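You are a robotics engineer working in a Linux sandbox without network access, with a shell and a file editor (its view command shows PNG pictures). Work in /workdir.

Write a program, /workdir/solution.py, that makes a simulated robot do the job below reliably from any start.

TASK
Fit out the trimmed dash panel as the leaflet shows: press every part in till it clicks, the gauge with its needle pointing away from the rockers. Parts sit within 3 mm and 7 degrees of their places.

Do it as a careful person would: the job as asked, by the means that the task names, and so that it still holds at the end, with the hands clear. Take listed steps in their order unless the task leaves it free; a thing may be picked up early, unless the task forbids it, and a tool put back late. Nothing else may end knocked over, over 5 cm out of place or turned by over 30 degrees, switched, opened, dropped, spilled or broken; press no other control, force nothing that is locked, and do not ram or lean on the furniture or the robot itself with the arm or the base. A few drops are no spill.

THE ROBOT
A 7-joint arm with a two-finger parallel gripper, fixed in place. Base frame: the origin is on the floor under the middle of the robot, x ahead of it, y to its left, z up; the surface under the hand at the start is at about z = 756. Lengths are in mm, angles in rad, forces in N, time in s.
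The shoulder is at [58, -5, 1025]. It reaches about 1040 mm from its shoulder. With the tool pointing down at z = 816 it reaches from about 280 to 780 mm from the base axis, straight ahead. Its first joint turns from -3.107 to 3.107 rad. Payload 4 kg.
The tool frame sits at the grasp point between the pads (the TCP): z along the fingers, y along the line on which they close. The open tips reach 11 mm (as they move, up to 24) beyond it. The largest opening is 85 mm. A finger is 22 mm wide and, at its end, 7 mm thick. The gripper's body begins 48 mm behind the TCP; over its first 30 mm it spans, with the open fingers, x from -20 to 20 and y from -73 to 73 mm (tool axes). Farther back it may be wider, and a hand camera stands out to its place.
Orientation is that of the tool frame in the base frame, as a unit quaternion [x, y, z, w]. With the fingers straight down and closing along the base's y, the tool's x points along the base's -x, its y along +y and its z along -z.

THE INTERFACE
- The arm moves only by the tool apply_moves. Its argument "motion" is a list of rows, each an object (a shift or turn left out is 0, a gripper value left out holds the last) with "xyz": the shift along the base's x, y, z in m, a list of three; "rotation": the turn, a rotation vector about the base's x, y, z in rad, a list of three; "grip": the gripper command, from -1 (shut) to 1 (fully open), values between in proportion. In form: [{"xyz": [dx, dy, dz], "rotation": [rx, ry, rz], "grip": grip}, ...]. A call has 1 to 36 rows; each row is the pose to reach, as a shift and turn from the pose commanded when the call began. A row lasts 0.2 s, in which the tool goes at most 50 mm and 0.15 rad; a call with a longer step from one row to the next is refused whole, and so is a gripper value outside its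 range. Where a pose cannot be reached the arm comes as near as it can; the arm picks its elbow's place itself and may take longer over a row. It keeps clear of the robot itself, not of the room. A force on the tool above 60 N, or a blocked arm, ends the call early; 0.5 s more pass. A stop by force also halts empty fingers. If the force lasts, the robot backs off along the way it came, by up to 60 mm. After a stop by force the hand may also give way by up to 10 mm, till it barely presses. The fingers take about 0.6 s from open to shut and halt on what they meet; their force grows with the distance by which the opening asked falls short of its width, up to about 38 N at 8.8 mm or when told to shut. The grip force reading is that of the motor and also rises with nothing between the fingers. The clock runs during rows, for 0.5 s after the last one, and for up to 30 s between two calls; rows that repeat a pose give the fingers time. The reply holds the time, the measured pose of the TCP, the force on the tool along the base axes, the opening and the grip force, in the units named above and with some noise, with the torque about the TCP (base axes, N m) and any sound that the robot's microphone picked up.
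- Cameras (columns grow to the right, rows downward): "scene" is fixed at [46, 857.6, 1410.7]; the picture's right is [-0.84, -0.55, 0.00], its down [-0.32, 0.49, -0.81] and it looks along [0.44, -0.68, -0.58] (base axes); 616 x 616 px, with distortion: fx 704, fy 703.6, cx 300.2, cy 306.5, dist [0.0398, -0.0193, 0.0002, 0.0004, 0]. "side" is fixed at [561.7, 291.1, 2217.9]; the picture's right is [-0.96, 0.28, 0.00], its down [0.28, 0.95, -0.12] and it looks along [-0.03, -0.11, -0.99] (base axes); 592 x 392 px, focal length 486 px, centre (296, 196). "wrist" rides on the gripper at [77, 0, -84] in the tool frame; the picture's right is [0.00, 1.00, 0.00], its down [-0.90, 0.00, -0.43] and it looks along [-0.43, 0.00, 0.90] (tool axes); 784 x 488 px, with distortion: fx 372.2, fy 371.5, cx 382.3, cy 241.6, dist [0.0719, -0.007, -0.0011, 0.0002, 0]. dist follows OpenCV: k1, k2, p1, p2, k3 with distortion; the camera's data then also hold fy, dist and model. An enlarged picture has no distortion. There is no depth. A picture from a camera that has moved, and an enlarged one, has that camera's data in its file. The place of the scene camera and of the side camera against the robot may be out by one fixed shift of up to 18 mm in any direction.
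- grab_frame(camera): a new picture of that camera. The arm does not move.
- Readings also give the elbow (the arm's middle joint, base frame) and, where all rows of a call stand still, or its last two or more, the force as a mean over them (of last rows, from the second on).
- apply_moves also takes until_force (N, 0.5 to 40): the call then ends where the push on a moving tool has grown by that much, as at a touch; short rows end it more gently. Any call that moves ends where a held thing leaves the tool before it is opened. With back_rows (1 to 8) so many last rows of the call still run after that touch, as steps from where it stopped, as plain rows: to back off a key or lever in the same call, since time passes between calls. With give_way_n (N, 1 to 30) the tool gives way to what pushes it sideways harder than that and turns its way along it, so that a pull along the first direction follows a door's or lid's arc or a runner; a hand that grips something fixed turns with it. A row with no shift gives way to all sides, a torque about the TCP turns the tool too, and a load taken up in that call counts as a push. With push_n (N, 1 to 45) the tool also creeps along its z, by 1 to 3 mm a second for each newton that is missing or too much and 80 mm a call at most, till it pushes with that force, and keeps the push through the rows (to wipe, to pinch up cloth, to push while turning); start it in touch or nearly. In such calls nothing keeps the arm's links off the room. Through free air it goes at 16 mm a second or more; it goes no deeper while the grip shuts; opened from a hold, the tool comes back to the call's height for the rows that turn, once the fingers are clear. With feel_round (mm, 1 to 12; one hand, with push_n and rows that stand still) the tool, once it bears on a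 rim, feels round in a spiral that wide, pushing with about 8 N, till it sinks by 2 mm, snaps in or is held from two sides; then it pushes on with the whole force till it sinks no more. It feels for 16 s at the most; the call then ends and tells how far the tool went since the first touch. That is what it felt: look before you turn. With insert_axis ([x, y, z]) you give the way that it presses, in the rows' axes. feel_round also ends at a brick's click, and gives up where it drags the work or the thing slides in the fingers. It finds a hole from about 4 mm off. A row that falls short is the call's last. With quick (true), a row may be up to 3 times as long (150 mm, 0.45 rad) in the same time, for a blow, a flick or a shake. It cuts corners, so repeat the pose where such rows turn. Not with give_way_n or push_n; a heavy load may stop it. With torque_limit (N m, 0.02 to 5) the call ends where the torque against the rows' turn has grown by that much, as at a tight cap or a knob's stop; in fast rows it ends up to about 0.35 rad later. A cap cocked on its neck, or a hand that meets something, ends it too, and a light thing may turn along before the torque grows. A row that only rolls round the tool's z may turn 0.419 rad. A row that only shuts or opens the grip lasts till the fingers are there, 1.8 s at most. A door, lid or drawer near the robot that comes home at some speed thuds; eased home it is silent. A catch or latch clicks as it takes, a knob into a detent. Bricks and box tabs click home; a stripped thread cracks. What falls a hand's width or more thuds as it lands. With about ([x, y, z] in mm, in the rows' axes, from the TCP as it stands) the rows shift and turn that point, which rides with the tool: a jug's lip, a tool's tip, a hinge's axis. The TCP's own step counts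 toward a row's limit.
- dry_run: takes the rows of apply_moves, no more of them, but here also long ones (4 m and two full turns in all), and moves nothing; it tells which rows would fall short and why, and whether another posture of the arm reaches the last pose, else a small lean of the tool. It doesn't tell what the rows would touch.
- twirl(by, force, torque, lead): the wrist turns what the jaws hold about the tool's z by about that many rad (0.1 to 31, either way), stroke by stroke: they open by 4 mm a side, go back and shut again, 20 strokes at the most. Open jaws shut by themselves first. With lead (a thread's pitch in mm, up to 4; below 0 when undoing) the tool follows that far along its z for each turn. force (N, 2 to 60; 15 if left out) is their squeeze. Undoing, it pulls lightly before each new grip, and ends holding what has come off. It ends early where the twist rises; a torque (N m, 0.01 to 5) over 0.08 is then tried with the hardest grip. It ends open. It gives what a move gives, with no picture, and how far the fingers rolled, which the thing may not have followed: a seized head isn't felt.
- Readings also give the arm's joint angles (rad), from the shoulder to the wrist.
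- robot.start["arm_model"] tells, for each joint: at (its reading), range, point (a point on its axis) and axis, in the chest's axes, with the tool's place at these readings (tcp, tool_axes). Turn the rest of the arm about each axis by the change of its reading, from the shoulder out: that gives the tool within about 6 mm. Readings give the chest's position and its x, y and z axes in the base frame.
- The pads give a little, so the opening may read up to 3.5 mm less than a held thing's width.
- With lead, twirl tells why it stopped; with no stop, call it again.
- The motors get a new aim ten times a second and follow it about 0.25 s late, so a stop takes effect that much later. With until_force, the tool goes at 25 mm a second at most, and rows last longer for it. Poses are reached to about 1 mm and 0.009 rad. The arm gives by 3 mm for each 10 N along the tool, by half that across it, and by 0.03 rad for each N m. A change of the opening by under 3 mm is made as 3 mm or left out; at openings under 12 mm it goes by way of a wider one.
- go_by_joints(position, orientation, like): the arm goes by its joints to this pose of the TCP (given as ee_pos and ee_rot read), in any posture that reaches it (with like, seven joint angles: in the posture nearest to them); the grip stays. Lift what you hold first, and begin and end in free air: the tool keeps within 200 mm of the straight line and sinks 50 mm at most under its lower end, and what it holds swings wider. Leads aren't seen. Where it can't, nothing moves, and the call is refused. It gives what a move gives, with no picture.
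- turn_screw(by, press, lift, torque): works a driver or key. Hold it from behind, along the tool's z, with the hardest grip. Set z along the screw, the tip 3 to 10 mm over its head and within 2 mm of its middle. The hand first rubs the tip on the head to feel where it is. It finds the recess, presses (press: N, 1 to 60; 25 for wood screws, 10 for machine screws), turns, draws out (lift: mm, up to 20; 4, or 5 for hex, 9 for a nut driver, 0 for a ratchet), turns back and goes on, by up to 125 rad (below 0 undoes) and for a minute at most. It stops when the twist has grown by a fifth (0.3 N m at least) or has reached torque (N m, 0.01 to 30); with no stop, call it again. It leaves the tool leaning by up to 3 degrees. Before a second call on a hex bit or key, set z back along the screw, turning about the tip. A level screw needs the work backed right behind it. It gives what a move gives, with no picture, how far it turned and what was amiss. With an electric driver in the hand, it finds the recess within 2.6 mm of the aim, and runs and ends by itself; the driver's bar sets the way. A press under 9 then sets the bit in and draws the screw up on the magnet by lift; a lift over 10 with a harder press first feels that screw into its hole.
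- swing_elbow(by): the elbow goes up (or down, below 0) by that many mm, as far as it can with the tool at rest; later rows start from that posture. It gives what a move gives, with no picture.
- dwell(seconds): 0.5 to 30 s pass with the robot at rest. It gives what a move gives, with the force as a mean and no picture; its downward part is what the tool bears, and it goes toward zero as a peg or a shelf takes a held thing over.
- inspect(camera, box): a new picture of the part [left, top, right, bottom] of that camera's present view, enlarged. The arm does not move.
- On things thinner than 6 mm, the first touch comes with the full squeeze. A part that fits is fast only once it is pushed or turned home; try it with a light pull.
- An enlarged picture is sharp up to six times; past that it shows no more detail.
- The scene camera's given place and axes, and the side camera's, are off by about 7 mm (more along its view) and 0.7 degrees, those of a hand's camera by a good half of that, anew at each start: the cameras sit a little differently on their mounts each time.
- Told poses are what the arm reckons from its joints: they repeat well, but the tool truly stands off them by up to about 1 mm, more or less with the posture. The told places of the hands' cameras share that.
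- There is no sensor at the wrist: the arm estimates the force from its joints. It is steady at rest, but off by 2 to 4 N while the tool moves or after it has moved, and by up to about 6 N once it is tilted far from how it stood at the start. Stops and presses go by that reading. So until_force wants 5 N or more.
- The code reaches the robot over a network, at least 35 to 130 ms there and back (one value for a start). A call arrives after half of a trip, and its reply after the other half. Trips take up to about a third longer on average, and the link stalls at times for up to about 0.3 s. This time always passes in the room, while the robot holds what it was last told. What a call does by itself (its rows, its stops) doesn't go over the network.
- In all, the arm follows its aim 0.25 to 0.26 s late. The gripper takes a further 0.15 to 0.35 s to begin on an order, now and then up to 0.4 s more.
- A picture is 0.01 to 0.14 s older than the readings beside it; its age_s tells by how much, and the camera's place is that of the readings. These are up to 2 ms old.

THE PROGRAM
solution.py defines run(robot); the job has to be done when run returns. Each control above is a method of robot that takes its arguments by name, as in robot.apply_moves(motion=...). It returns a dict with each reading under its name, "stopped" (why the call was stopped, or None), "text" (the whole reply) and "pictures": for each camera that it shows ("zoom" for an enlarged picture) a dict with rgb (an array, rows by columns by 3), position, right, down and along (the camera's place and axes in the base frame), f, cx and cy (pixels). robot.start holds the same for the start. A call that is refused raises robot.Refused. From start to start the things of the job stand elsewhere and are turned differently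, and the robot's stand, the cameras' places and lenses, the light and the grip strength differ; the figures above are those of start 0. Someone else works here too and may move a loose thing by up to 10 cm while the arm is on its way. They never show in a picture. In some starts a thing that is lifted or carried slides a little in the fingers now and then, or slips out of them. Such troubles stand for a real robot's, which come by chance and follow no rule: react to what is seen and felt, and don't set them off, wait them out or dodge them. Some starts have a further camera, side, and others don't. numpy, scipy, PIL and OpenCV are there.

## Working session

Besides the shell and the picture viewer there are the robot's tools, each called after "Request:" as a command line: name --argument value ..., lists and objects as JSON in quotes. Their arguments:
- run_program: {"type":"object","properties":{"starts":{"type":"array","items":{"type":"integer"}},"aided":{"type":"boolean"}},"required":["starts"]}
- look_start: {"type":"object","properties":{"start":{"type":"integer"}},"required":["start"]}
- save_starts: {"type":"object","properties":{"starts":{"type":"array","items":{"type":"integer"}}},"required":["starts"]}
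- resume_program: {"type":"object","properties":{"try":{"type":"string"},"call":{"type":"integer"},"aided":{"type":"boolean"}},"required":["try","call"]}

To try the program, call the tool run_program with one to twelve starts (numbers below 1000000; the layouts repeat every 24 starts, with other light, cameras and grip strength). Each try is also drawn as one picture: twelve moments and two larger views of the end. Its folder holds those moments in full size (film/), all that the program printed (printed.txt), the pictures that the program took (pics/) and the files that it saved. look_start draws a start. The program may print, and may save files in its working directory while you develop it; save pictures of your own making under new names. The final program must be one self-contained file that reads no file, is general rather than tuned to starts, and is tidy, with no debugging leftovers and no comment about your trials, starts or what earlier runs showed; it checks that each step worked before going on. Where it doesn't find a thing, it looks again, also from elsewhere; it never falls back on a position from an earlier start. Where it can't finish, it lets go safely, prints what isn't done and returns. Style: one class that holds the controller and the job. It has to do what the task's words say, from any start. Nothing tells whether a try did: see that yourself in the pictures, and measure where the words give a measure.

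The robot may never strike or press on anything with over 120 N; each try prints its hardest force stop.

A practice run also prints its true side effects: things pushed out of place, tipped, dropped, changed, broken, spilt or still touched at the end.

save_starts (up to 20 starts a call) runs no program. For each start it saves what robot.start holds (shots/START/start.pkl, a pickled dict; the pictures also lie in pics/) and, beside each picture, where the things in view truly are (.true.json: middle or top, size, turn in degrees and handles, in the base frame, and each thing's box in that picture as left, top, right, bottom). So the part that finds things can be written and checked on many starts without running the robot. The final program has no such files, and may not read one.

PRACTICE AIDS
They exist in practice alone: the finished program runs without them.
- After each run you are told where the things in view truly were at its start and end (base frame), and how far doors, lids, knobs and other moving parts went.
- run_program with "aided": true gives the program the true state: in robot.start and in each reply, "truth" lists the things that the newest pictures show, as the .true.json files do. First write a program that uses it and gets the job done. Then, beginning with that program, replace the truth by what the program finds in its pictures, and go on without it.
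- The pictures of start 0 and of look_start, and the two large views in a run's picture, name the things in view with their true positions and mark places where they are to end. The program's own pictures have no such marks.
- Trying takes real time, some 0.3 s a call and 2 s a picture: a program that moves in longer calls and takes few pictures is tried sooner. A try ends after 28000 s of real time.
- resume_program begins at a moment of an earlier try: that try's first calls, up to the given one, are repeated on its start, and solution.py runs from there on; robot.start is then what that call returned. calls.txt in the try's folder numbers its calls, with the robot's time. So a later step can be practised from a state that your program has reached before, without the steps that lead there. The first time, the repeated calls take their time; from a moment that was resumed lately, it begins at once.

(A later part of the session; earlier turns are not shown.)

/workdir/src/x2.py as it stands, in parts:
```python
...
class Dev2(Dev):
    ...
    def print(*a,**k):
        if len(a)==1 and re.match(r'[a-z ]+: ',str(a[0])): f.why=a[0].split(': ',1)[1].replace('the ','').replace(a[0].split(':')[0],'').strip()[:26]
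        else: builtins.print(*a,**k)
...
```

```bash
cd /workdir && cat > u1.py <<'E'
import sys
s=sys.argv[1]
L=[l.split() for l in open(f'runs/028_start{s}/calls.txt')]
code={'apply_moves':'m','grab_frame':'G','inspect':'Z'}
t=''.join(code.get(l[3],'?') for l in L)
for i in range(0,len(t),100): print(i+1,t[i:i+100])
E
for s in 96002 96006 96010 96014 96016; do echo == $s; python u1.py $s; done; ls runs/028_start96002/pics | grep png | tr '\n' ' '
```

```text
== 96002
1 ?mGmGmGmGmmmmmGmGmGmGmGmGZmZmmmmZmmmmmmmmmmmmGZmZmmmmZmmmmmmmmmmmmGZmZmmmmZmmmmmm?mZmmmmmmGZmZmmmmZm
101 mmmmmmmmmmGZmZmmmmZmmmmmmmmmmGZmZmmmmZmmmmmmmmmmmGZmZmmmmZmmmmmmmmmGZmZmmmmZmmmmmmmmmGZmZmmmmZmmmmmm
201 mmmGZmZmmmmZmmmmmmmmmmmGZ?mZmmZmGmGZmmGZmGZmZmmmmZmmmmmmmmmGZmZmmmmmmZmGmGZmmGZmGZmZmmmmZmmmmmmmmmmm
301 GZmZmmmmZmmmmmmmmmmmGZmZmmmmZmmmmmmmmmmGZmZmmmmZmmmmmmmmmGZmZmmmmZmmmmmmmmmmmGZmZmmmmZmmmmmmmmmmGZmZ
401 mmmmZmmmmmmmmmGZmZmmmmZmmmmmmmmmmm
== 96006
1 ?mGmGmGmGmmmmmGmGmGmGmGmGZmZmmmmZmmmmmmmmmmGZmZmmmmZmmmmmmmmmmGZmZmmmmZmmmmmZmmmmmmGZmZmmmmZmmmmmmmm
101 mGZmZmmmmZmmmmmmmmmGZmZmmmmZmmmmmmmmmmmGZmZmmmmZmmmmmmmmmmmGZmZmmmmZmmmmmmmmmmmGZmZmmmmZmmmmmmmmmGZm
201 ZmmmmZmmmmmmmmmGZmZmmmmmZmGmGZmmGZmGZmZmmm?mZmmmmmmmmmm?mGZmZmmmmZmmmmmmmmmmmGZmZmmmmZmmmmmmmmmmmGZm
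301 ZmmmmZmmmmmmmmmGZmZmmmmZmmmmmmmmmmmGZmZmmmmZmmmmmmmmmGZmZmmmmZmmmmmmmmmGZmZmmmmZmmmmmmmmmmmGmGZ?mmGZ
401 ?mGZmZmmmmZmmmmmmmmmmm
== 96010
1 ?mGmGmGmGmmmmmGmGmGmGmGmGZmZmmmmZmmmmmmmmmmmmGZmZmmmmZmmmmmmmmmmmmGZmZmmmmmZmmmmmmmZmZmmmmmmZmmmmmmG
101 ZmZmmmmZmmmmmmmmmmmmGZmZmmmmZmmmmmmmmmmmGZmZmmmmZmmmmmmmmmmGZmZmmZmGmGZmGZmGZmZmmmmZmmmmmmmmmmmGZmZm
201 mmmZmmmmmmmmmmGZmZmmmmZmmmmmmmmmmGZmZmmmmZmmmmmmmmmmmGZmZmmmmZmmmmmmmmmGZmZmmmmZmmmmmmmmmmmGZmZmmmmZ
301 mmmmmmmmmmGZmZmmmmZmmmmmmmmmmmGZmZmmmmZmmmmmmmmmGZmZmmmmZmmmmmmmmmmmGZmZmmmmZmmmmmmmmmmmGZmZmmmmZmmm
401 mmmmmmmmGZmZmmmmZmmmmmmmmmm
== 96014
1 ?mGmGmGmGmmmmmGmGmGmGmGmGZmZmmmmZmmmmmmmmmmmmGZmZmmmmZmmmmmmmmmmmmGZmZmmmmZmmmmmZmmmmmmGZmZmmmmZmmmm
101 mmmmmmmGZmZmmmmZmmmmmmmmmGZmZmmmmZmmmmmmmmmGZmZmmZmGmGZmmGZmGZmZmmmmZmmmmmZmGmGZmmGZmGZmZmmm?mZmmmmm
201 mmmmmmGZmZmmmmZmmmmmmmmmmmGZmZmmmmZmmmmmmmmmGZmZmmmmZmmmmmmmmmmmGZmZmmmmZmmmmmmmmmmmGZmZmmmmZmmmmmmm
301 mmmmGZmZmmmmZmmmmmmmmmmmGZmZmmmmZmmmmmmmmmmmmGZmZmmmmZmmmmmmmmmmGZmZmmmmZmmmmmmmmmmGZmZmmmmZmmmmmmmm
401 mmmGZmZmmmmZmmmmmm?mmmmmGmGZmmGZmGZmZmmmmZmmmmmmmmmmm
== 96016
1 ?mGmGmGmGmmmmmGmGmGmGmGmGZmZmmmmZmmmmmmmmmmGZmZmmmmZmmmmmmmmmmmmGZmZmmmmZmmmmmZmmmmmmGZmZmmmmZmmmmmm
101 mmmmmGZmZmmmmZmmmmmmmmmmmmGZmZmmmmZmmmmmmmmmGZmZmmmmZmmmmmmmmmGZmZmmZmGmGZmmGZmGZmZmmmmZmmmmmmmmmGZm
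201 ZmmmmZmmmmmmmmmmmmmGZmZmmmmZmmmmmmmmmmmGZmZmmmmZmmmmmmmmmGZmZmmmmZmmmmmmmmmmmGZmZmmmmZmmmmmmmmmGZmZm
301 mmmZmmmmmmmmmmmmmGZmZmmmmZmmmmmmmmmmmGZmZmmmmZmmmmmmmmmmmmGZmZmmmmZmmmmmmmmmmmmGZmZmmmmZmmmmmmmmmGZm
401 ZmmmmZmmmmmmmmm
000_scene.png 000_side.png 000_wrist.png 004_wrist.png 007_wrist.png 009_wrist.png 013_wrist.png 020_wrist.png 023_wrist.png 025_wrist.png 028_wrist.png 030_wrist.png 033_wrist.png 034_zoom.png 036_zoom.png 042_zoom.png 058_wrist.png 059_zoom.png 062_zoom.png 068_zoom.png 084_wrist.png 085_zoom.png 088_zoom.png 094_zoom.png 105_zoom.png 113_wrist.png 114_zoom.png 116_zoom.png 122_zoom.png 136_wrist.png 137_zoom.png 139_zoom.png 145_zoom.png 157_wrist.png 158_zoom.png 160_zoom.png 166_zoom.png 179_wrist.png 180_zoom.png 182_zoom.png 188_zoom.png 199_wrist.png 200_zoom.png 202_zoom.png 208_zoom.png 219_wrist.png 220_zoom.png 222_zoom.png 227_zoom.png 238_wrist.png 239_zoom.png 241_zoom.png 247_zoom.png 260_wrist.png 261_zoom.png 264_zoom.png 267_zoom.png 269_wrist.png 272_wrist.png 273_zoom.png 276_wrist.png 277_zoom.png 279_wrist.png 280_zoom.png 283_zoom.png 288_zoom.png 299_wrist.png 300_zoom.png 302_zoom.png 309_zoom.png 311_wrist.png 313_wrist.png 314_zoom.png 318_wrist.png 319_zoom.png 321_wrist.png 322_zoom.png 324_zoom.png 330_zoom.png 342_wrist.png 343_zoom.png 345_zoom.png 351_zoom.png 363_wrist.png 364_zoom.png 366_zoom.png 372_zoom.png 383_wrist.png 384_zoom.png 386_zoom.png 392_zoom.png 402_wrist.png 403_zoom.png 405_zoom.png 410_zoom.png 423_wrist.png 424_zoom.png 426_zoom.png 431_zoom.png 443_wrist.png 444_zoom.png 446_zoom.png 451_zoom.png 462_wrist.png 463_zoom.png 465_zoom.png 470_zoom.png 
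```

```bash
cd /workdir && cat > u2.py <<'E'
import glob,cv2,numpy as np
def pics(s):
    return sorted(glob.glob(f'runs/028_start{s}/pics/*.png'))[3:]
def idx(s,call):
    L=[l.split() for l in open(f'runs/028_start{s}/calls.txt')]
    return sum(l[3] in('grab_frame','inspect') for l in L[:call])-1
rows=[]
for s,c in ((96002,224),(96002,260),(96006,216),(96010,160),(96014,145),(96014,162),(96016,163)):
    P=pics(s); i=idx(s,c); row=[]
    for f in P[i:i+6]:
        im=cv2.resize(cv2.imread(f),(300,187)); cv2.putText(im,f'{s} {f.split("/")[-1][:3]}',(3,14),0,0.5,(0,255,0),1); row.append(im)
    rows.append(np.hstack(row))
cv2.imwrite('tmp/a.png',np.vstack(rows))
E
python u2.py
```

```text
(no output)
```

View /workdir/tmp/a.png

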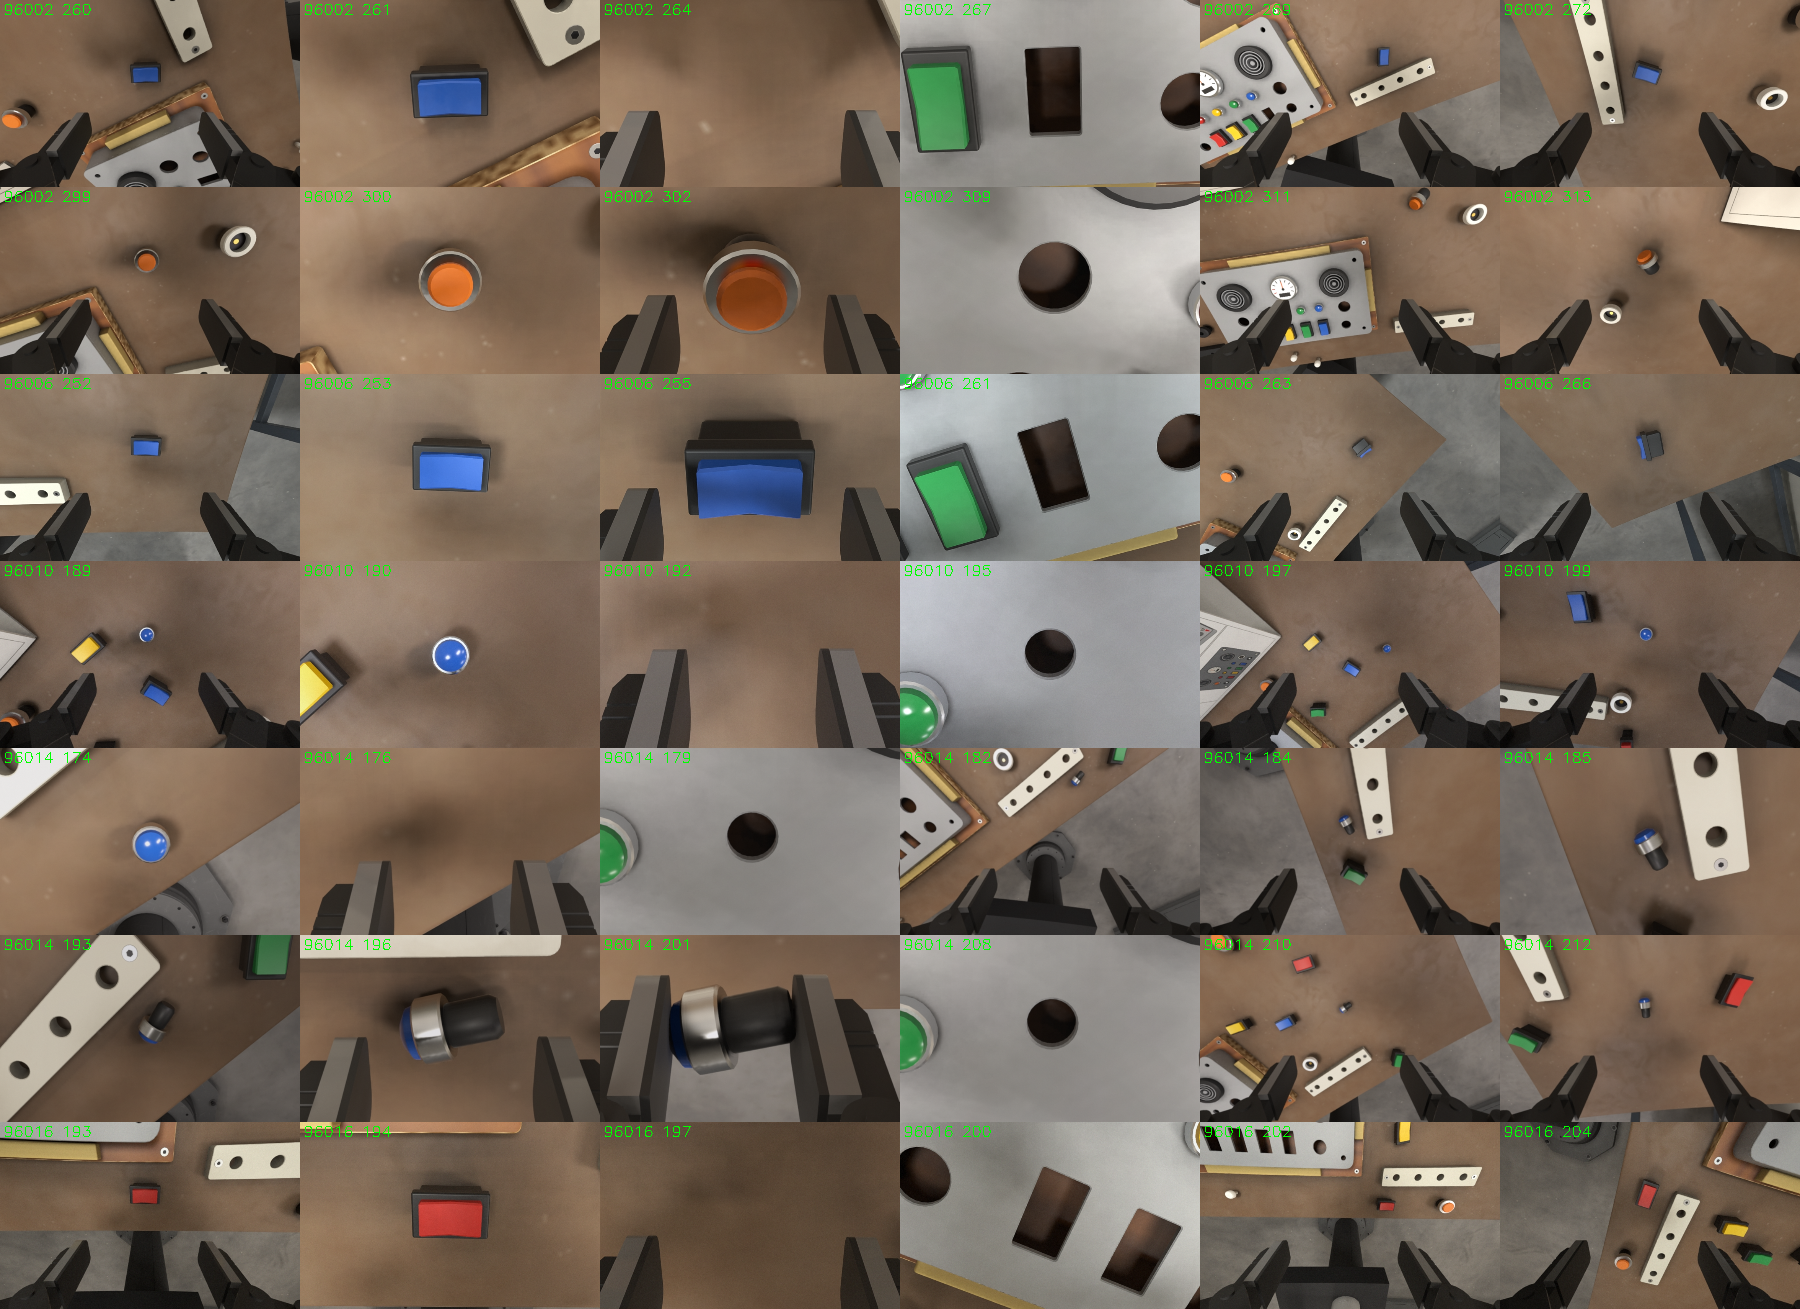

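Request:
run_program --starts '[120001,120003,120005,120007,120009,120011,120013,120015,120017,120019,120021,120023]'

```text
start 120001: the program ran to its end; ended at 616 s after 404 calls; force stops 0; side effects: none; picture: runs/029_start120001/film.png
truly, at the start (base frame, mm): round air vent middle [233.0, 315.0, 754.0], turned -13.0 degrees; round air vent middle [366.0, 575.0, 754.0], turned 81.0 degrees; round gauge middle [622.0, 93.0, 755.0], turned 45.0 degrees; orange horn button middle [630.0, 178.0, 754.0], turned -95.0 degrees; white accessory port middle [789.0, -67.0, 753.0], turned 138.0 degrees; cable grommet middle [178.0, 534.0, 749.0], turned 89.0 degrees; cable grommet middle [511.0, 468.0, 749.0], turned -35.0 degrees; white push clip middle [295.0, 613.0, 751.0], turned -38.0 degrees; white push clip middle [235.0, 631.0, 751.0], turned 92.0 degrees; white push clip middle [307.0, 516.0, 751.0], turned -5.0 degrees; white push clip middle [320.0, 238.0, 751.0], turned 108.0 degrees; red pilot lens middle [829.0, 16.0, 753.0], turned 128.0 degrees; red rocker middle [752.0, 47.0, 755.0], turned -120.0 degrees; yellow pilot lens middle [779.0, -10.0, 753.0], turned 90.0 degrees; yellow rocker middle [673.0, -83.0, 755.0], turned 96.0 degrees; green pilot lens middle [836.0, 272.0, 753.0], turned -176.0 degrees
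truly, at the end (base frame, mm): round air vent middle [416.0, 413.0, 786.0], turned -13.0 degrees; round air vent middle [554.0, 274.0, 786.0], turned 81.0 degrees; round gauge middle [488.0, 347.0, 784.0], turned -44.0 degrees; orange horn button middle [367.0, 379.0, 789.0], turned -95.0 degrees; white accessory port middle [520.0, 226.0, 786.0], turned 160.0 degrees; cable grommet middle [486.0, 196.0, 789.0], turned 88.0 degrees; cable grommet middle [338.0, 345.0, 789.0], turned -34.0 degrees; white push clip middle [503.0, 159.0, 787.0], turned -36.0 degrees; white push clip middle [411.0, 471.0, 787.0], turned 92.0 degrees; white push clip middle [300.0, 361.0, 787.0], turned -43.0 degrees; white push clip middle [613.0, 269.0, 787.0], turned 107.0 degrees; red pilot lens middle [411.0, 350.0, 789.0], turned 128.0 degrees; red rocker middle [375.0, 314.0, 787.0], turned -45.0 degrees; yellow pilot lens middle [437.0, 323.0, 789.0], turned 95.0 degrees; yellow rocker middle [402.0, 288.0, 787.0], turned 135.0 degrees; green pilot lens middle [464.0, 296.0, 789.0], turned 176.0 degrees
yellow lens: the yellow lens is no longer where it was
All parts have clicked in.

start 120003: the program ran to its end; ended at 555 s after 396 calls; force stops 0; side effects: none; picture: runs/029_start120003/film.png
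truly, at the start (base frame, mm): round air vent middle [247.0, 273.0, 754.0], turned -89.0 degrees; round air vent middle [266.0, 643.0, 754.0], turned 44.0 degrees; round gauge middle [870.0, 299.0, 755.0], turned -8.0 degrees; orange horn button middle [615.0, -82.0, 754.0], turned 56.0 degrees; white accessory port middle [665.0, 126.0, 753.0], turned -155.0 degrees; cable grommet middle [319.0, 568.0, 749.0], turned 88.0 degrees; cable grommet middle [61.0, 718.0, 749.0], turned 81.0 degrees; white push clip middle [42.0, 618.0, 751.0], turned -77.0 degrees; white push clip middle [230.0, 470.0, 751.0], turned -94.0 degrees; white push clip middle [135.0, 654.0, 751.0], turned 83.0 degrees; white push clip middle [123.0, 398.0, 751.0], turned 82.0 degrees; red pilot lens middle [405.0, 168.0, 753.0], turned -77.0 degrees; red rocker middle [806.0, 48.0, 755.0], turned 150.0 degrees; yellow pilot lens middle [489.0, 31.0, 753.0], turned -137.0 degrees; yellow rocker middle [765.0, 180.0, 755.0], turned 169.0 degrees; green pilot lens middle [577.0, 368.0, 753.0], turned 178.0 degrees
truly, at the end (base frame, mm): round air vent middle [519.0, 310.0, 786.0], turned -91.0 degrees; round air vent middle [380.0, 448.0, 786.0], turned 44.0 degrees; round gauge middle [453.0, 382.0, 784.0], turned -44.0 degrees; orange horn button middle [332.0, 414.0, 789.0], turned 57.0 degrees; white accessory port middle [485.0, 261.0, 786.0], turned -152.0 degrees; cable grommet middle [451.0, 232.0, 789.0], turned 88.0 degrees; cable grommet middle [302.0, 380.0, 789.0], turned 91.0 degrees; white push clip middle [467.0, 194.0, 787.0], turned -76.0 degrees; white push clip middle [265.0, 396.0, 787.0], turned -135.0 degrees; white push clip middle [577.0, 305.0, 787.0], turned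 81.0 degrees; white push clip middle [375.0, 507.0, 787.0], turned 83.0 degrees; red pilot lens middle [375.0, 385.0, 789.0], turned -77.0 degrees; red rocker middle [340.0, 350.0, 787.0], turned 135.0 degrees; yellow pilot lens middle [402.0, 358.0, 789.0], turned -135.0 degrees; yellow rocker middle [367.0, 323.0, 787.0], turned 134.0 degrees; green pilot lens middle [429.0, 331.0, 789.0], turned 169.0 degrees
All parts have clicked in.

start 120005: the program ran to its end; ended at 576 s after 389 calls; force stops 0; side effects: none; picture: runs/029_start120005/film.png
truly, at the start (base frame, mm): round air vent middle [627.0, -18.0, 754.0], turned -15.0 degrees; round air vent middle [702.0, -69.0, 754.0], turned 39.0 degrees; round gauge middle [163.0, -197.0, 755.0], turned 2.0 degrees; orange horn button middle [360.0, -460.0, 754.0], turned 143.0 degrees; white accessory port middle [101.0, -740.0, 753.0], turned 30.0 degrees; cable grommet middle [681.0, -308.0, 749.0], turned -115.0 degrees; cable grommet middle [413.0, -115.0, 749.0], turned -161.0 degrees; white push clip middle [501.0, -148.0, 751.0], turned -3.0 degrees; white push clip middle [433.0, 72.0, 751.0], turned 39.0 degrees; white push clip middle [455.0, -389.0, 751.0], turned 175.0 degrees; white push clip middle [526.0, -53.0, 751.0], turned -108.0 degrees; red pilot lens middle [-75.0, -454.0, 753.0], turned 51.0 degrees; red rocker middle [8.0, -664.0, 755.0], turned 173.0 degrees; yellow pilot lens middle [226.0, -496.0, 753.0], turned -79.0 degrees; yellow rocker middle [273.0, -120.0, 755.0], turned 176.0 degrees; green pilot lens middle [196.0, -525.0, 753.0], turned 10.0 degrees
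truly, at the end (base frame, mm): round air vent middle [274.0, -413.0, 786.0], turned -15.0 degrees; round air vent middle [412.0, -275.0, 786.0], turned 39.0 degrees; round gauge middle [347.0, -347.0, 784.0], turned -133.0 degrees; orange horn button middle [378.0, -227.0, 789.0], turned 143.0 degrees; white accessory port middle [226.0, -379.0, 786.0], turned 36.0 degrees; cable grommet middle [344.0, -197.0, 789.0], turned -115.0 degrees; cable grommet middle [196.0, -345.0, 789.0], turned -163.0 degrees; white push clip middle [269.0, -472.0, 787.0], turned -11.0 degrees; white push clip middle [361.0, -159.0, 787.0], turned 48.0 degrees; white push clip middle [471.0, -270.0, 787.0], turned 177.0 degrees; white push clip middle [158.0, -362.0, 787.0], turned -106.0 degrees; red pilot lens middle [349.0, -270.0, 789.0], turned 52.0 degrees; red rocker middle [314.0, -234.0, 787.0], turned -136.0 degrees; yellow pilot lens middle [322.0, -297.0, 789.0], turned -51.0 degrees; yellow rocker middle [287.0, -261.0, 787.0], turned -135.0 degrees; green pilot lens middle [296.0, -323.0, 789.0], turned 11.0 degrees
All parts have clicked in.

start 120007: the program ran to its end; ended at 613 s after 418 calls; force stops 0; side effects: none; picture: runs/029_start120007/film.png
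truly, at the start (base frame, mm): round air vent middle [66.0, 450.0, 754.0], turned -124.0 degrees; round air vent middle [207.0, 651.0, 754.0], turned -144.0 degrees; round gauge middle [691.0, 145.0, 755.0], turned -178.0 degrees; orange horn button middle [472.0, 89.0, 754.0], turned 37.0 degrees; white accessory port middle [754.0, 52.0, 753.0], turned 29.0 degrees; cable grommet middle [122.0, 563.0, 749.0], turned 134.0 degrees; cable grommet middle [262.0, 522.0, 749.0], turned 40.0 degrees; white push clip middle [31.0, 624.0, 751.0], turned 0.0 degrees; white push clip middle [286.0, 645.0, 751.0], turned 64.0 degrees; white push clip middle [337.0, 187.0, 751.0], turned -126.0 degrees; white push clip middle [248.0, 272.0, 751.0], turned -45.0 degrees; red pilot lens middle [667.0, -71.0, 753.0], turned -13.0 degrees; red rocker middle [557.0, 422.0, 755.0], turned 75.0 degrees; yellow pilot lens middle [409.0, 181.0, 753.0], turned 106.0 degrees; yellow rocker middle [198.0, 333.0, 755.0], turned -92.0 degrees; green pilot lens middle [610.0, 178.0, 753.0], turned -47.0 degrees
truly, at the end (base frame, mm): round air vent middle [519.0, 309.0, 786.0], turned -124.0 degrees; round air vent middle [380.0, 448.0, 786.0], turned -142.0 degrees; round gauge middle [453.0, 382.0, 784.0], turned -45.0 degrees; orange horn button middle [332.0, 414.0, 789.0], turned 39.0 degrees; white accessory port middle [485.0, 261.0, 786.0], turned 37.0 degrees; cable grommet middle [451.0, 232.0, 789.0], turned 150.0 degrees; cable grommet middle [303.0, 380.0, 789.0], turned 43.0 degrees; white push clip middle [578.0, 304.0, 787.0], turned 4.0 degrees; white push clip middle [375.0, 507.0, 787.0], turned 66.0 degrees; white push clip middle [467.0, 194.0, 787.0], turned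 -87.0 degrees; white push clip middle [265.0, 396.0, 787.0], turned -73.0 degrees; red pilot lens middle [375.0, 385.0, 789.0], turned -14.0 degrees; red rocker middle [340.0, 350.0, 787.0], turned 135.0 degrees; yellow pilot lens middle [402.0, 358.0, 789.0], turned 125.0 degrees; yellow rocker middle [367.0, 323.0, 787.0], turned -45.0 degrees; green pilot lens middle [429.0, 331.0, 789.0], turned -56.0 degrees
grommet: the grommet is no longer where it was
All parts have clicked in.

start 120009: the program ran to its end; ended at 580 s after 402 calls; force stops 0; side effects: none; picture: runs/029_start120009/film.png
truly, at the start (base frame, mm): round air vent middle [792.0, 381.0, 754.0], turned 32.0 degrees; round air vent middle [605.0, 350.0, 754.0], turned -150.0 degrees; round gauge middle [380.0, -306.0, 755.0], turned 73.0 degrees; orange horn button middle [827.0, -253.0, 754.0], turned -102.0 degrees; white accessory port middle [650.0, -400.0, 753.0], turned 31.0 degrees; cable grommet middle [677.0, 511.0, 749.0], turned 41.0 degrees; cable grommet middle [387.0, 421.0, 749.0], turned 64.0 degrees; white push clip middle [512.0, 331.0, 751.0], turned -147.0 degrees; white push clip middle [485.0, 552.0, 751.0], turned 124.0 degrees; white push clip middle [585.0, 475.0, 751.0], turned 112.0 degrees; white push clip middle [395.0, 17.0, 751.0], turned 42.0 degrees; red pilot lens middle [693.0, -463.0, 753.0], turned -30.0 degrees; red rocker middle [368.0, -192.0, 755.0], turned 157.0 degrees; yellow pilot lens middle [523.0, -386.0, 753.0], turned 76.0 degrees; yellow rocker middle [718.0, -217.0, 755.0], turned 172.0 degrees; green pilot lens middle [701.0, -31.0, 753.0], turned 106.0 degrees
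truly, at the end (base frame, mm): round air vent middle [586.0, 148.0, 786.0], turned 52.0 degrees; round air vent middle [586.0, -48.0, 786.0], turned -151.0 degrees; round gauge middle [591.0, 50.0, 784.0], turned -90.0 degrees; orange horn button middle [528.0, 158.0, 789.0], turned -102.0 degrees; white accessory port middle [528.0, -58.0, 786.0], turned 36.0 degrees; cable grommet middle [483.0, 155.0, 789.0], turned -9.0 degrees; cable grommet middle [483.0, -55.0, 789.0], turned 60.0 degrees; white push clip middle [468.0, 193.0, 787.0], turned -127.0 degrees; white push clip middle [624.0, -93.0, 787.0], turned 115.0 degrees; white push clip middle [468.0, -93.0, 787.0], turned 112.0 degrees; white push clip middle [624.0, 193.0, 787.0], turned 43.0 degrees; red pilot lens middle [538.0, 107.0, 789.0], turned -28.0 degrees; red rocker middle [488.0, 107.0, 787.0], turned 90.0 degrees; yellow pilot lens middle [538.0, 69.0, 789.0], turned 77.0 degrees; yellow rocker middle [488.0, 69.0, 787.0], turned 90.0 degrees; green pilot lens middle [538.0, 31.0, 789.0], turned 138.0 degrees
All parts have clicked in.

start 120011: the program ran to its end; ended at 568 s after 392 calls; force stops 0; side effects: none; picture: runs/029_start120011/film.png
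truly, at the start (base frame, mm): round air vent middle [230.0, 554.0, 754.0], turned -74.0 degrees; round air vent middle [288.0, 436.0, 754.0], turned 25.0 degrees; round gauge middle [744.0, 113.0, 755.0], turned 21.0 degrees; orange horn button middle [868.0, 108.0, 754.0], turned -48.0 degrees; white accessory port middle [701.0, -90.0, 753.0], turned -169.0 degrees; cable grommet middle [367.0, 575.0, 749.0], turned -26.0 degrees; cable grommet middle [162.0, 502.0, 749.0], turned -125.0 degrees; white push clip middle [335.0, 85.0, 751.0], turned 19.0 degrees; white push clip middle [211.0, 266.0, 751.0], turned 17.0 degrees; white push clip middle [231.0, 392.0, 751.0], turned 137.0 degrees; white push clip middle [232.0, 232.0, 751.0], turned -104.0 degrees; red pilot lens middle [489.0, 37.0, 753.0], turned 173.0 degrees; red rocker middle [337.0, 151.0, 755.0], turned 129.0 degrees; yellow pilot lens middle [631.0, 153.0, 753.0], turned 123.0 degrees; yellow rocker middle [570.0, -119.0, 755.0], turned 134.0 degrees; green pilot lens middle [300.0, 191.0, 753.0], turned 33.0 degrees
truly, at the end (base frame, mm): round air vent middle [416.0, 341.0, 786.0], turned -73.0 degrees; round air vent middle [554.0, 202.0, 786.0], turned 26.0 degrees; round gauge middle [488.0, 275.0, 784.0], turned -43.0 degrees; orange horn button middle [367.0, 307.0, 789.0], turned -49.0 degrees; white accessory port middle [520.0, 154.0, 786.0], turned -155.0 degrees; cable grommet middle [338.0, 274.0, 789.0], turned -26.0 degrees; cable grommet middle [485.0, 125.0, 789.0], turned -121.0 degrees; white push clip middle [612.0, 197.0, 787.0], turned 22.0 degrees; white push clip middle [300.0, 290.0, 787.0], turned -11.0 degrees; white push clip middle [411.0, 400.0, 787.0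], turned 135.0 degrees; white push clip middle [502.0, 87.0, 787.0], turned -95.0 degrees; red pilot lens middle [410.0, 278.0, 789.0], turned 175.0 degrees; red rocker middle [375.0, 243.0, 787.0], turned 136.0 degrees; yellow pilot lens middle [437.0, 251.0, 789.0], turned 164.0 degrees; yellow rocker middle [402.0, 216.0, 787.0], turned 134.0 degrees; green pilot lens middle [464.0, 224.0, 789.0], turned 13.0 degrees
All parts have clicked in.

start 120013: the program ran to its end; ended at 705 s after 462 calls; force stops 0; side effects: none; picture: runs/029_start120013/film.png
truly, at the start (base frame, mm): round air vent middle [120.0, 621.0, 754.0], turned -104.0 degrees; round air vent middle [57.0, 470.0, 754.0], turned 114.0 degrees; round gauge middle [559.0, 158.0, 755.0], turned -170.0 degrees; orange horn button middle [604.0, 51.0, 754.0], turned -157.0 degrees; white accessory port middle [512.0, 465.0, 753.0], turned -133.0 degrees; cable grommet middle [-71.0, 597.0, 749.0], turned 29.0 degrees; cable grommet middle [405.0, 574.0, 749.0], turned -137.0 degrees; white push clip middle [170.0, 569.0, 751.0], turned 74.0 degrees; white push clip middle [185.0, 402.0, 751.0], turned 14.0 degrees; white push clip middle [151.0, 513.0, 751.0], turned 67.0 degrees; white push clip middle [264.0, 301.0, 751.0], turned 150.0 degrees; red pilot lens middle [460.0, 223.0, 753.0], turned 99.0 degrees; red rocker middle [342.0, 221.0, 755.0], turned 126.0 degrees; yellow pilot lens middle [703.0, 258.0, 753.0], turned 93.0 degrees; yellow rocker middle [207.0, 343.0, 755.0], turned 132.0 degrees; green pilot lens middle [627.0, 272.0, 753.0], turned 20.0 degrees
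truly, at the end (base frame, mm): round air vent middle [447.0, 380.0, 786.0], turned -106.0 degrees; round air vent middle [309.0, 519.0, 786.0], turned 118.0 degrees; round gauge middle [381.0, 453.0, 784.0], turned -46.0 degrees; orange horn button middle [261.0, 485.0, 789.0], turned -158.0 degrees; white accessory port middle [413.0, 332.0, 786.0], turned -76.0 degrees; cable grommet middle [231.0, 451.0, 789.0], turned 29.0 degrees; cable grommet middle [379.0, 302.0, 789.0], turned -137.0 degrees; white push clip middle [506.0, 375.0, 787.0], turned 73.0 degrees; white push clip middle [193.0, 467.0, 787.0], turned 6.0 degrees; white push clip middle [395.0, 265.0, 787.0], turned 68.0 degrees; white push clip middle [304.0, 577.0, 787.0], turned 150.0 degrees; red pilot lens middle [304.0, 456.0, 789.0], turned 99.0 degrees; red rocker middle [268.0, 420.0, 787.0], turned 135.0 degrees; yellow pilot lens middle [330.0, 429.0, 789.0], turned 82.0 degrees; yellow rocker middle [295.0, 394.0, 787.0], turned 135.0 degrees; green pilot lens middle [357.0, 402.0, 789.0], turned 8.0 degrees
gauge: the gauge is no longer where it was
port: the port has slipped
port: the port must be grasped anew
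All parts have clicked in.

start 120015: the program ran to its end; ended at 586 s after 407 calls; force stops 0; side effects: none; picture: runs/029_start120015/film.png
truly, at the start (base frame, mm): round air vent middle [157.0, 718.0, 754.0], turned -63.0 degrees; round air vent middle [228.0, 810.0, 754.0], turned -129.0 degrees; round gauge middle [605.0, 316.0, 755.0], turned 135.0 degrees; orange horn button middle [360.0, 244.0, 754.0], turned -105.0 degrees; white accessory port middle [648.0, 75.0, 753.0], turned 8.0 degrees; cable grommet middle [159.0, 607.0, 749.0], turned -7.0 degrees; cable grommet middle [208.0, 363.0, 749.0], turned -143.0 degrees; white push clip middle [158.0, 494.0, 751.0], turned 148.0 degrees; white push clip middle [118.0, 461.0, 751.0], turned 62.0 degrees; white push clip middle [224.0, 642.0, 751.0], turned 73.0 degrees; white push clip middle [278.0, 685.0, 751.0], turned 125.0 degrees; red pilot lens middle [401.0, 183.0, 753.0], turned -7.0 degrees; red rocker middle [626.0, 171.0, 755.0], turned 87.0 degrees; yellow pilot lens middle [423.0, 223.0, 753.0], turned 62.0 degrees; yellow rocker middle [269.0, 352.0, 755.0], turned -15.0 degrees; green pilot lens middle [644.0, 223.0, 753.0], turned 29.0 degrees
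truly, at the end (base frame, mm): round air vent middle [483.0, 416.0, 786.0], turned -62.0 degrees; round air vent middle [344.0, 554.0, 786.0], turned -128.0 degrees; round gauge middle [417.0, 489.0, 784.0], turned -45.0 degrees; orange horn button middle [296.0, 520.0, 789.0], turned -107.0 degrees; white accessory port middle [449.0, 368.0, 786.0], turned 19.0 degrees; cable grommet middle [266.0, 486.0, 789.0], turned -4.0 degrees; cable grommet middle [415.0, 338.0, 789.0], turned -141.0 degrees; white push clip middle [542.0, 411.0, 787.0], turned 150.0 degrees; white push clip middle [432.0, 301.0, 787.0], turned 59.0 degrees; white push clip middle [229.0, 502.0, 787.0], turned 102.0 degrees; white push clip middle [339.0, 613.0, 787.0], turned 123.0 degrees; red pilot lens middle [339.0, 491.0, 789.0], turned -8.0 degrees; red rocker middle [304.0, 456.0, 787.0], turned 135.0 degrees; yellow pilot lens middle [366.0, 464.0, 789.0], turned 54.0 degrees; yellow rocker middle [331.0, 429.0, 787.0], turned -45.0 degrees; green pilot lens middle [393.0, 438.0, 789.0], turned 27.0 degrees
All parts have clicked in.

start 120017: the program ran to its end; ended at 779 s after 481 calls; force stops 0; side effects: none; picture: runs/029_start120017/film.png
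truly, at the start (base frame, mm): round air vent middle [405.0, 497.0, 754.0], turned 23.0 degrees; round air vent middle [252.0, 542.0, 754.0], turned -69.0 degrees; round gauge middle [474.0, 76.0, 755.0], turned 86.0 degrees; orange horn button middle [762.0, 148.0, 754.0], turned -84.0 degrees; white accessory port middle [547.0, 43.0, 753.0], turned -146.0 degrees; cable grommet middle [596.0, 390.0, 749.0], turned -43.0 degrees; cable grommet middle [425.0, 596.0, 749.0], turned 76.0 degrees; white push clip middle [407.0, 180.0, 751.0], turned 86.0 degrees; white push clip middle [456.0, 632.0, 751.0], turned -81.0 degrees; white push clip middle [322.0, 503.0, 751.0], turned -142.0 degrees; white push clip middle [364.0, 214.0, 751.0], turned -78.0 degrees; red pilot lens middle [414.0, 116.0, 753.0], turned 74.0 degrees; red rocker middle [693.0, 14.0, 755.0], turned 87.0 degrees; yellow pilot lens middle [571.0, -3.0, 753.0], turned -92.0 degrees; yellow rocker middle [837.0, -173.0, 755.0], turned 10.0 degrees; green pilot lens middle [721.0, 108.0, 753.0], turned 112.0 degrees
truly, at the end (base frame, mm): round air vent middle [485.0, 342.0, 786.0], turned 22.0 degrees; round air vent middle [625.0, 204.0, 786.0], turned -68.0 degrees; round gauge middle [558.0, 276.0, 784.0], turned -45.0 degrees; orange horn button middle [437.0, 308.0, 789.0], turned -85.0 degrees; white accessory port middle [591.0, 155.0, 786.0], turned -147.0 degrees; cable grommet middle [408.0, 273.0, 789.0], turned -41.0 degrees; cable grommet middle [557.0, 126.0, 789.0], turned 73.0 degrees; white push clip middle [683.0, 199.0, 787.0], turned 87.0 degrees; white push clip middle [573.0, 88.0, 787.0], turned 122.0 degrees; white push clip middle [370.0, 290.0, 787.0], turned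 -173.0 degrees; white push clip middle [480.0, 400.0, 787.0], turned -78.0 degrees; red pilot lens middle [481.0, 279.0, 789.0], turned 99.0 degrees; red rocker middle [445.0, 243.0, 787.0], turned 135.0 degrees; yellow pilot lens middle [508.0, 252.0, 789.0], turned -100.0 degrees; yellow rocker middle [472.0, 216.0, 787.0], turned -45.0 degrees; green pilot lens middle [535.0, 225.0, 789.0], turned 110.0 degrees
clip: stopped in row 7: the held thing left the tool; the commanded pose is now the measured one
clip: the clip is no longer where it was
clip: the clip must be grasped anew
All parts have clicked in.

start 120019: the program ran to its end; ended at 631 s after 407 calls; force stops 0; side effects: none; picture: runs/029_start120019/film.png
truly, at the start (base frame, mm): round air vent middle [109.0, 653.0, 754.0], turned -28.0 degrees; round air vent middle [322.0, 606.0, 754.0], turned -13.0 degrees; round gauge middle [671.0, 145.0, 755.0], turned -76.0 degrees; orange horn button middle [892.0, 37.0, 754.0], turned 103.0 degrees; white accessory port middle [744.0, 241.0, 753.0], turned 117.0 degrees; cable grommet middle [358.0, 242.0, 749.0], turned -155.0 degrees; cable grommet middle [287.0, 689.0, 749.0], turned 48.0 degrees; white push clip middle [137.0, 444.0, 751.0], turned 148.0 degrees; white push clip middle [289.0, 414.0, 751.0], turned 174.0 degrees; white push clip middle [431.0, 231.0, 751.0], turned 84.0 degrees; white push clip middle [202.0, 383.0, 751.0], turned -88.0 degrees; red pilot lens middle [734.0, 71.0, 753.0], turned 134.0 degrees; red rocker middle [533.0, 51.0, 755.0], turned 139.0 degrees; yellow pilot lens middle [844.0, 70.0, 753.0], turned -176.0 degrees; yellow rocker middle [766.0, 157.0, 755.0], turned -29.0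 degrees; green pilot lens middle [662.0, 256.0, 753.0], turned -88.0 degrees
truly, at the end (base frame, mm): round air vent middle [590.0, 309.0, 786.0], turned -28.0 degrees; round air vent middle [451.0, 448.0, 786.0], turned -13.0 degrees; round gauge middle [524.0, 382.0, 784.0], turned -45.0 degrees; orange horn button middle [403.0, 414.0, 789.0], turned 104.0 degrees; white accessory port middle [556.0, 261.0, 786.0], turned 121.0 degrees; cable grommet middle [374.0, 380.0, 789.0], turned -158.0 degrees; cable grommet middle [522.0, 231.0, 789.0], turned 46.0 degrees; white push clip middle [336.0, 396.0, 787.0], turned 109.0 degrees; white push clip middle [538.0, 194.0, 787.0], turned 175.0 degrees; white push clip middle [649.0, 304.0, 787.0], turned 82.0 degrees; white push clip middle [446.0, 506.0, 787.0], turned -88.0 degrees; red pilot lens middle [446.0, 385.0, 789.0], turned 133.0 degrees; red rocker middle [411.0, 349.0, 787.0], turned 135.0 degrees; yellow pilot lens middle [473.0, 358.0, 789.0], turned -178.0 degrees; yellow rocker middle [438.0, 322.0, 787.0], turned -45.0 degrees; green pilot lens middle [500.0, 331.0, 789.0], turned -87.0 degrees
All parts have clicked in.

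start 120021: the program ran to its end; ended at 2236 s after 1179 calls; force stops 0; side effects: dp outlet on the floor; picture: runs/029_start120021/film.png
truly, at the start (base frame, mm): round air vent middle [22.0, 427.0, 754.0], turned -84.0 degrees; round air vent middle [217.0, 547.0, 754.0], turned 125.0 degrees; round gauge middle [759.0, 350.0, 755.0], turned 168.0 degrees; orange horn button middle [418.0, 32.0, 754.0], turned 57.0 degrees; white accessory port middle [495.0, -37.0, 753.0], turned -80.0 degrees; cable grommet middle [184.0, 300.0, 749.0], turned -44.0 degrees; cable grommet middle [192.0, 634.0, 749.0], turned -10.0 degrees; white push clip middle [345.0, 581.0, 751.0], turned -10.0 degrees; white push clip middle [82.0, 594.0, 751.0], turned 93.0 degrees; white push clip middle [170.0, 509.0, 751.0], turned -110.0 degrees; white push clip middle [-16.0, 600.0, 751.0], turned 81.0 degrees; red pilot lens middle [312.0, 176.0, 753.0], turned -140.0 degrees; red rocker middle [588.0, 72.0, 755.0], turned -44.0 degrees; yellow pilot lens middle [381.0, 69.0, 753.0], turned 48.0 degrees; yellow rocker middle [562.0, 342.0, 755.0], turned -144.0 degrees; green pilot lens middle [328.0, 139.0, 753.0], turned -92.0 degrees
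truly, at the end (base frame, mm): round air vent middle [448.0, 309.0, 786.0], turned -84.0 degrees; round air vent middle [310.0, 448.0, 786.0], turned 126.0 degrees; round gauge middle [383.0, 382.0, 784.0], turned -46.0 degrees; orange horn button middle [262.0, 414.0, 789.0], turned 56.0 degrees; white accessory port middle [80.0, 576.0, 14.0], turned -56.0 degrees; cable grommet middle [184.0, 300.0, 749.0], turned -44.0 degrees; cable grommet middle [192.0, 634.0, 749.0], turned -10.0 degrees; white push clip middle [345.0, 581.0, 751.0], turned -10.0 degrees; white push clip middle [82.0, 594.0, 751.0], turned 93.0 degrees; white push clip middle [170.0, 509.0, 751.0], turned -110.0 degrees; white push clip middle [-16.0, 600.0, 751.0], turned 81.0 degrees; red pilot lens middle [305.0, 385.0, 789.0], turned -141.0 degrees; red rocker middle [270.0, 349.0, 787.0], turned -45.0 degrees; yellow pilot lens middle [332.0, 358.0, 789.0], turned 53.0 degrees; yellow rocker middle [296.0, 322.0, 787.0], turned 135.0 degrees; green pilot lens middle [359.0, 331.0, 789.0], turned -112.0 degrees
blue rocker: the blue rocker must be grasped anew
blue rocker: the blue rocker must be grasped anew
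blue rocker: the blue rocker must be grasped anew
blue rocker: stopped in row 6: the held thing left the tool; the commanded pose is now the measured one
port: the port has slipped
port: the arm did not get there
port: the arm did not get there
port: the arm did not get there
port: the arm did not get there
port: the arm did not get there
port: the arm did not get there
port: the arm did not get there
port: the arm did not get there
port: the arm did not get there
port: the arm did not get there
port: the arm did not get there
port: the arm did not get there
port: the arm did not get there
port: the arm did not get there
port: the arm did not get there
port: the arm did not get there
port: the arm did not get there
port: the arm did not get there
port: the arm did not get there
Stopped, as the port could not be fitted.
Not fitted: port, grommet, grommet, clip, clip, clip, clip.

start 120023: the program ran to its end; ended at 566 s after 392 calls; force stops 0; side effects: none; picture: runs/029_start120023/film.png
truly, at the start (base frame, mm): round air vent middle [326.0, 535.0, 754.0], turned 111.0 degrees; round air vent middle [99.0, 598.0, 754.0], turned 156.0 degrees; round gauge middle [806.0, 123.0, 755.0], turned -18.0 degrees; orange horn button middle [664.0, 112.0, 754.0], turned -143.0 degrees; white accessory port middle [562.0, -129.0, 753.0], turned -117.0 degrees; cable grommet middle [218.0, 391.0, 749.0], turned 8.0 degrees; cable grommet middle [289.0, 165.0, 749.0], turned 172.0 degrees; white push clip middle [198.0, 515.0, 751.0], turned -76.0 degrees; white push clip middle [175.0, 261.0, 751.0], turned -72.0 degrees; white push clip middle [26.0, 447.0, 751.0], turned 180.0 degrees; white push clip middle [213.0, 228.0, 751.0],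 turned -70.0 degrees; red pilot lens middle [659.0, -25.0, 753.0], turned 41.0 degrees; red rocker middle [338.0, 128.0, 755.0], turned -4.0 degrees; yellow pilot lens middle [470.0, -17.0, 753.0], turned -19.0 degrees; yellow rocker middle [763.0, -31.0, 755.0], turned 88.0 degrees; green pilot lens middle [603.0, 14.0, 753.0], turned -73.0 degrees
truly, at the end (base frame, mm): round air vent middle [380.0, 378.0, 786.0], turned 112.0 degrees; round air vent middle [518.0, 239.0, 786.0], turned 157.0 degrees; round gauge middle [453.0, 312.0, 784.0], turned -44.0 degrees; orange horn button middle [332.0, 344.0, 789.0], turned -145.0 degrees; white accessory port middle [484.0, 191.0, 786.0], turned -91.0 degrees; cable grommet middle [302.0, 310.0, 789.0], turned 7.0 degrees; cable grommet middle [451.0, 161.0, 789.0], turned 171.0 degrees; white push clip middle [375.0, 436.0, 787.0], turned -77.0 degrees; white push clip middle [577.0, 234.0, 787.0], turned -90.0 degrees; white push clip middle [265.0, 326.0, 787.0], turned -170.0 degrees; white push clip middle [467.0, 124.0, 787.0], turned -74.0 degrees; red pilot lens middle [375.0, 315.0, 789.0], turned 42.0 degrees; red rocker middle [340.0, 279.0, 787.0], turned -45.0 degrees; yellow pilot lens middle [402.0, 288.0, 789.0], turned -20.0 degrees; yellow rocker middle [366.0, 253.0, 787.0], turned 135.0 degrees; green pilot lens middle [429.0, 261.0, 789.0], turned -63.0 degrees
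All parts have clicked in.
```

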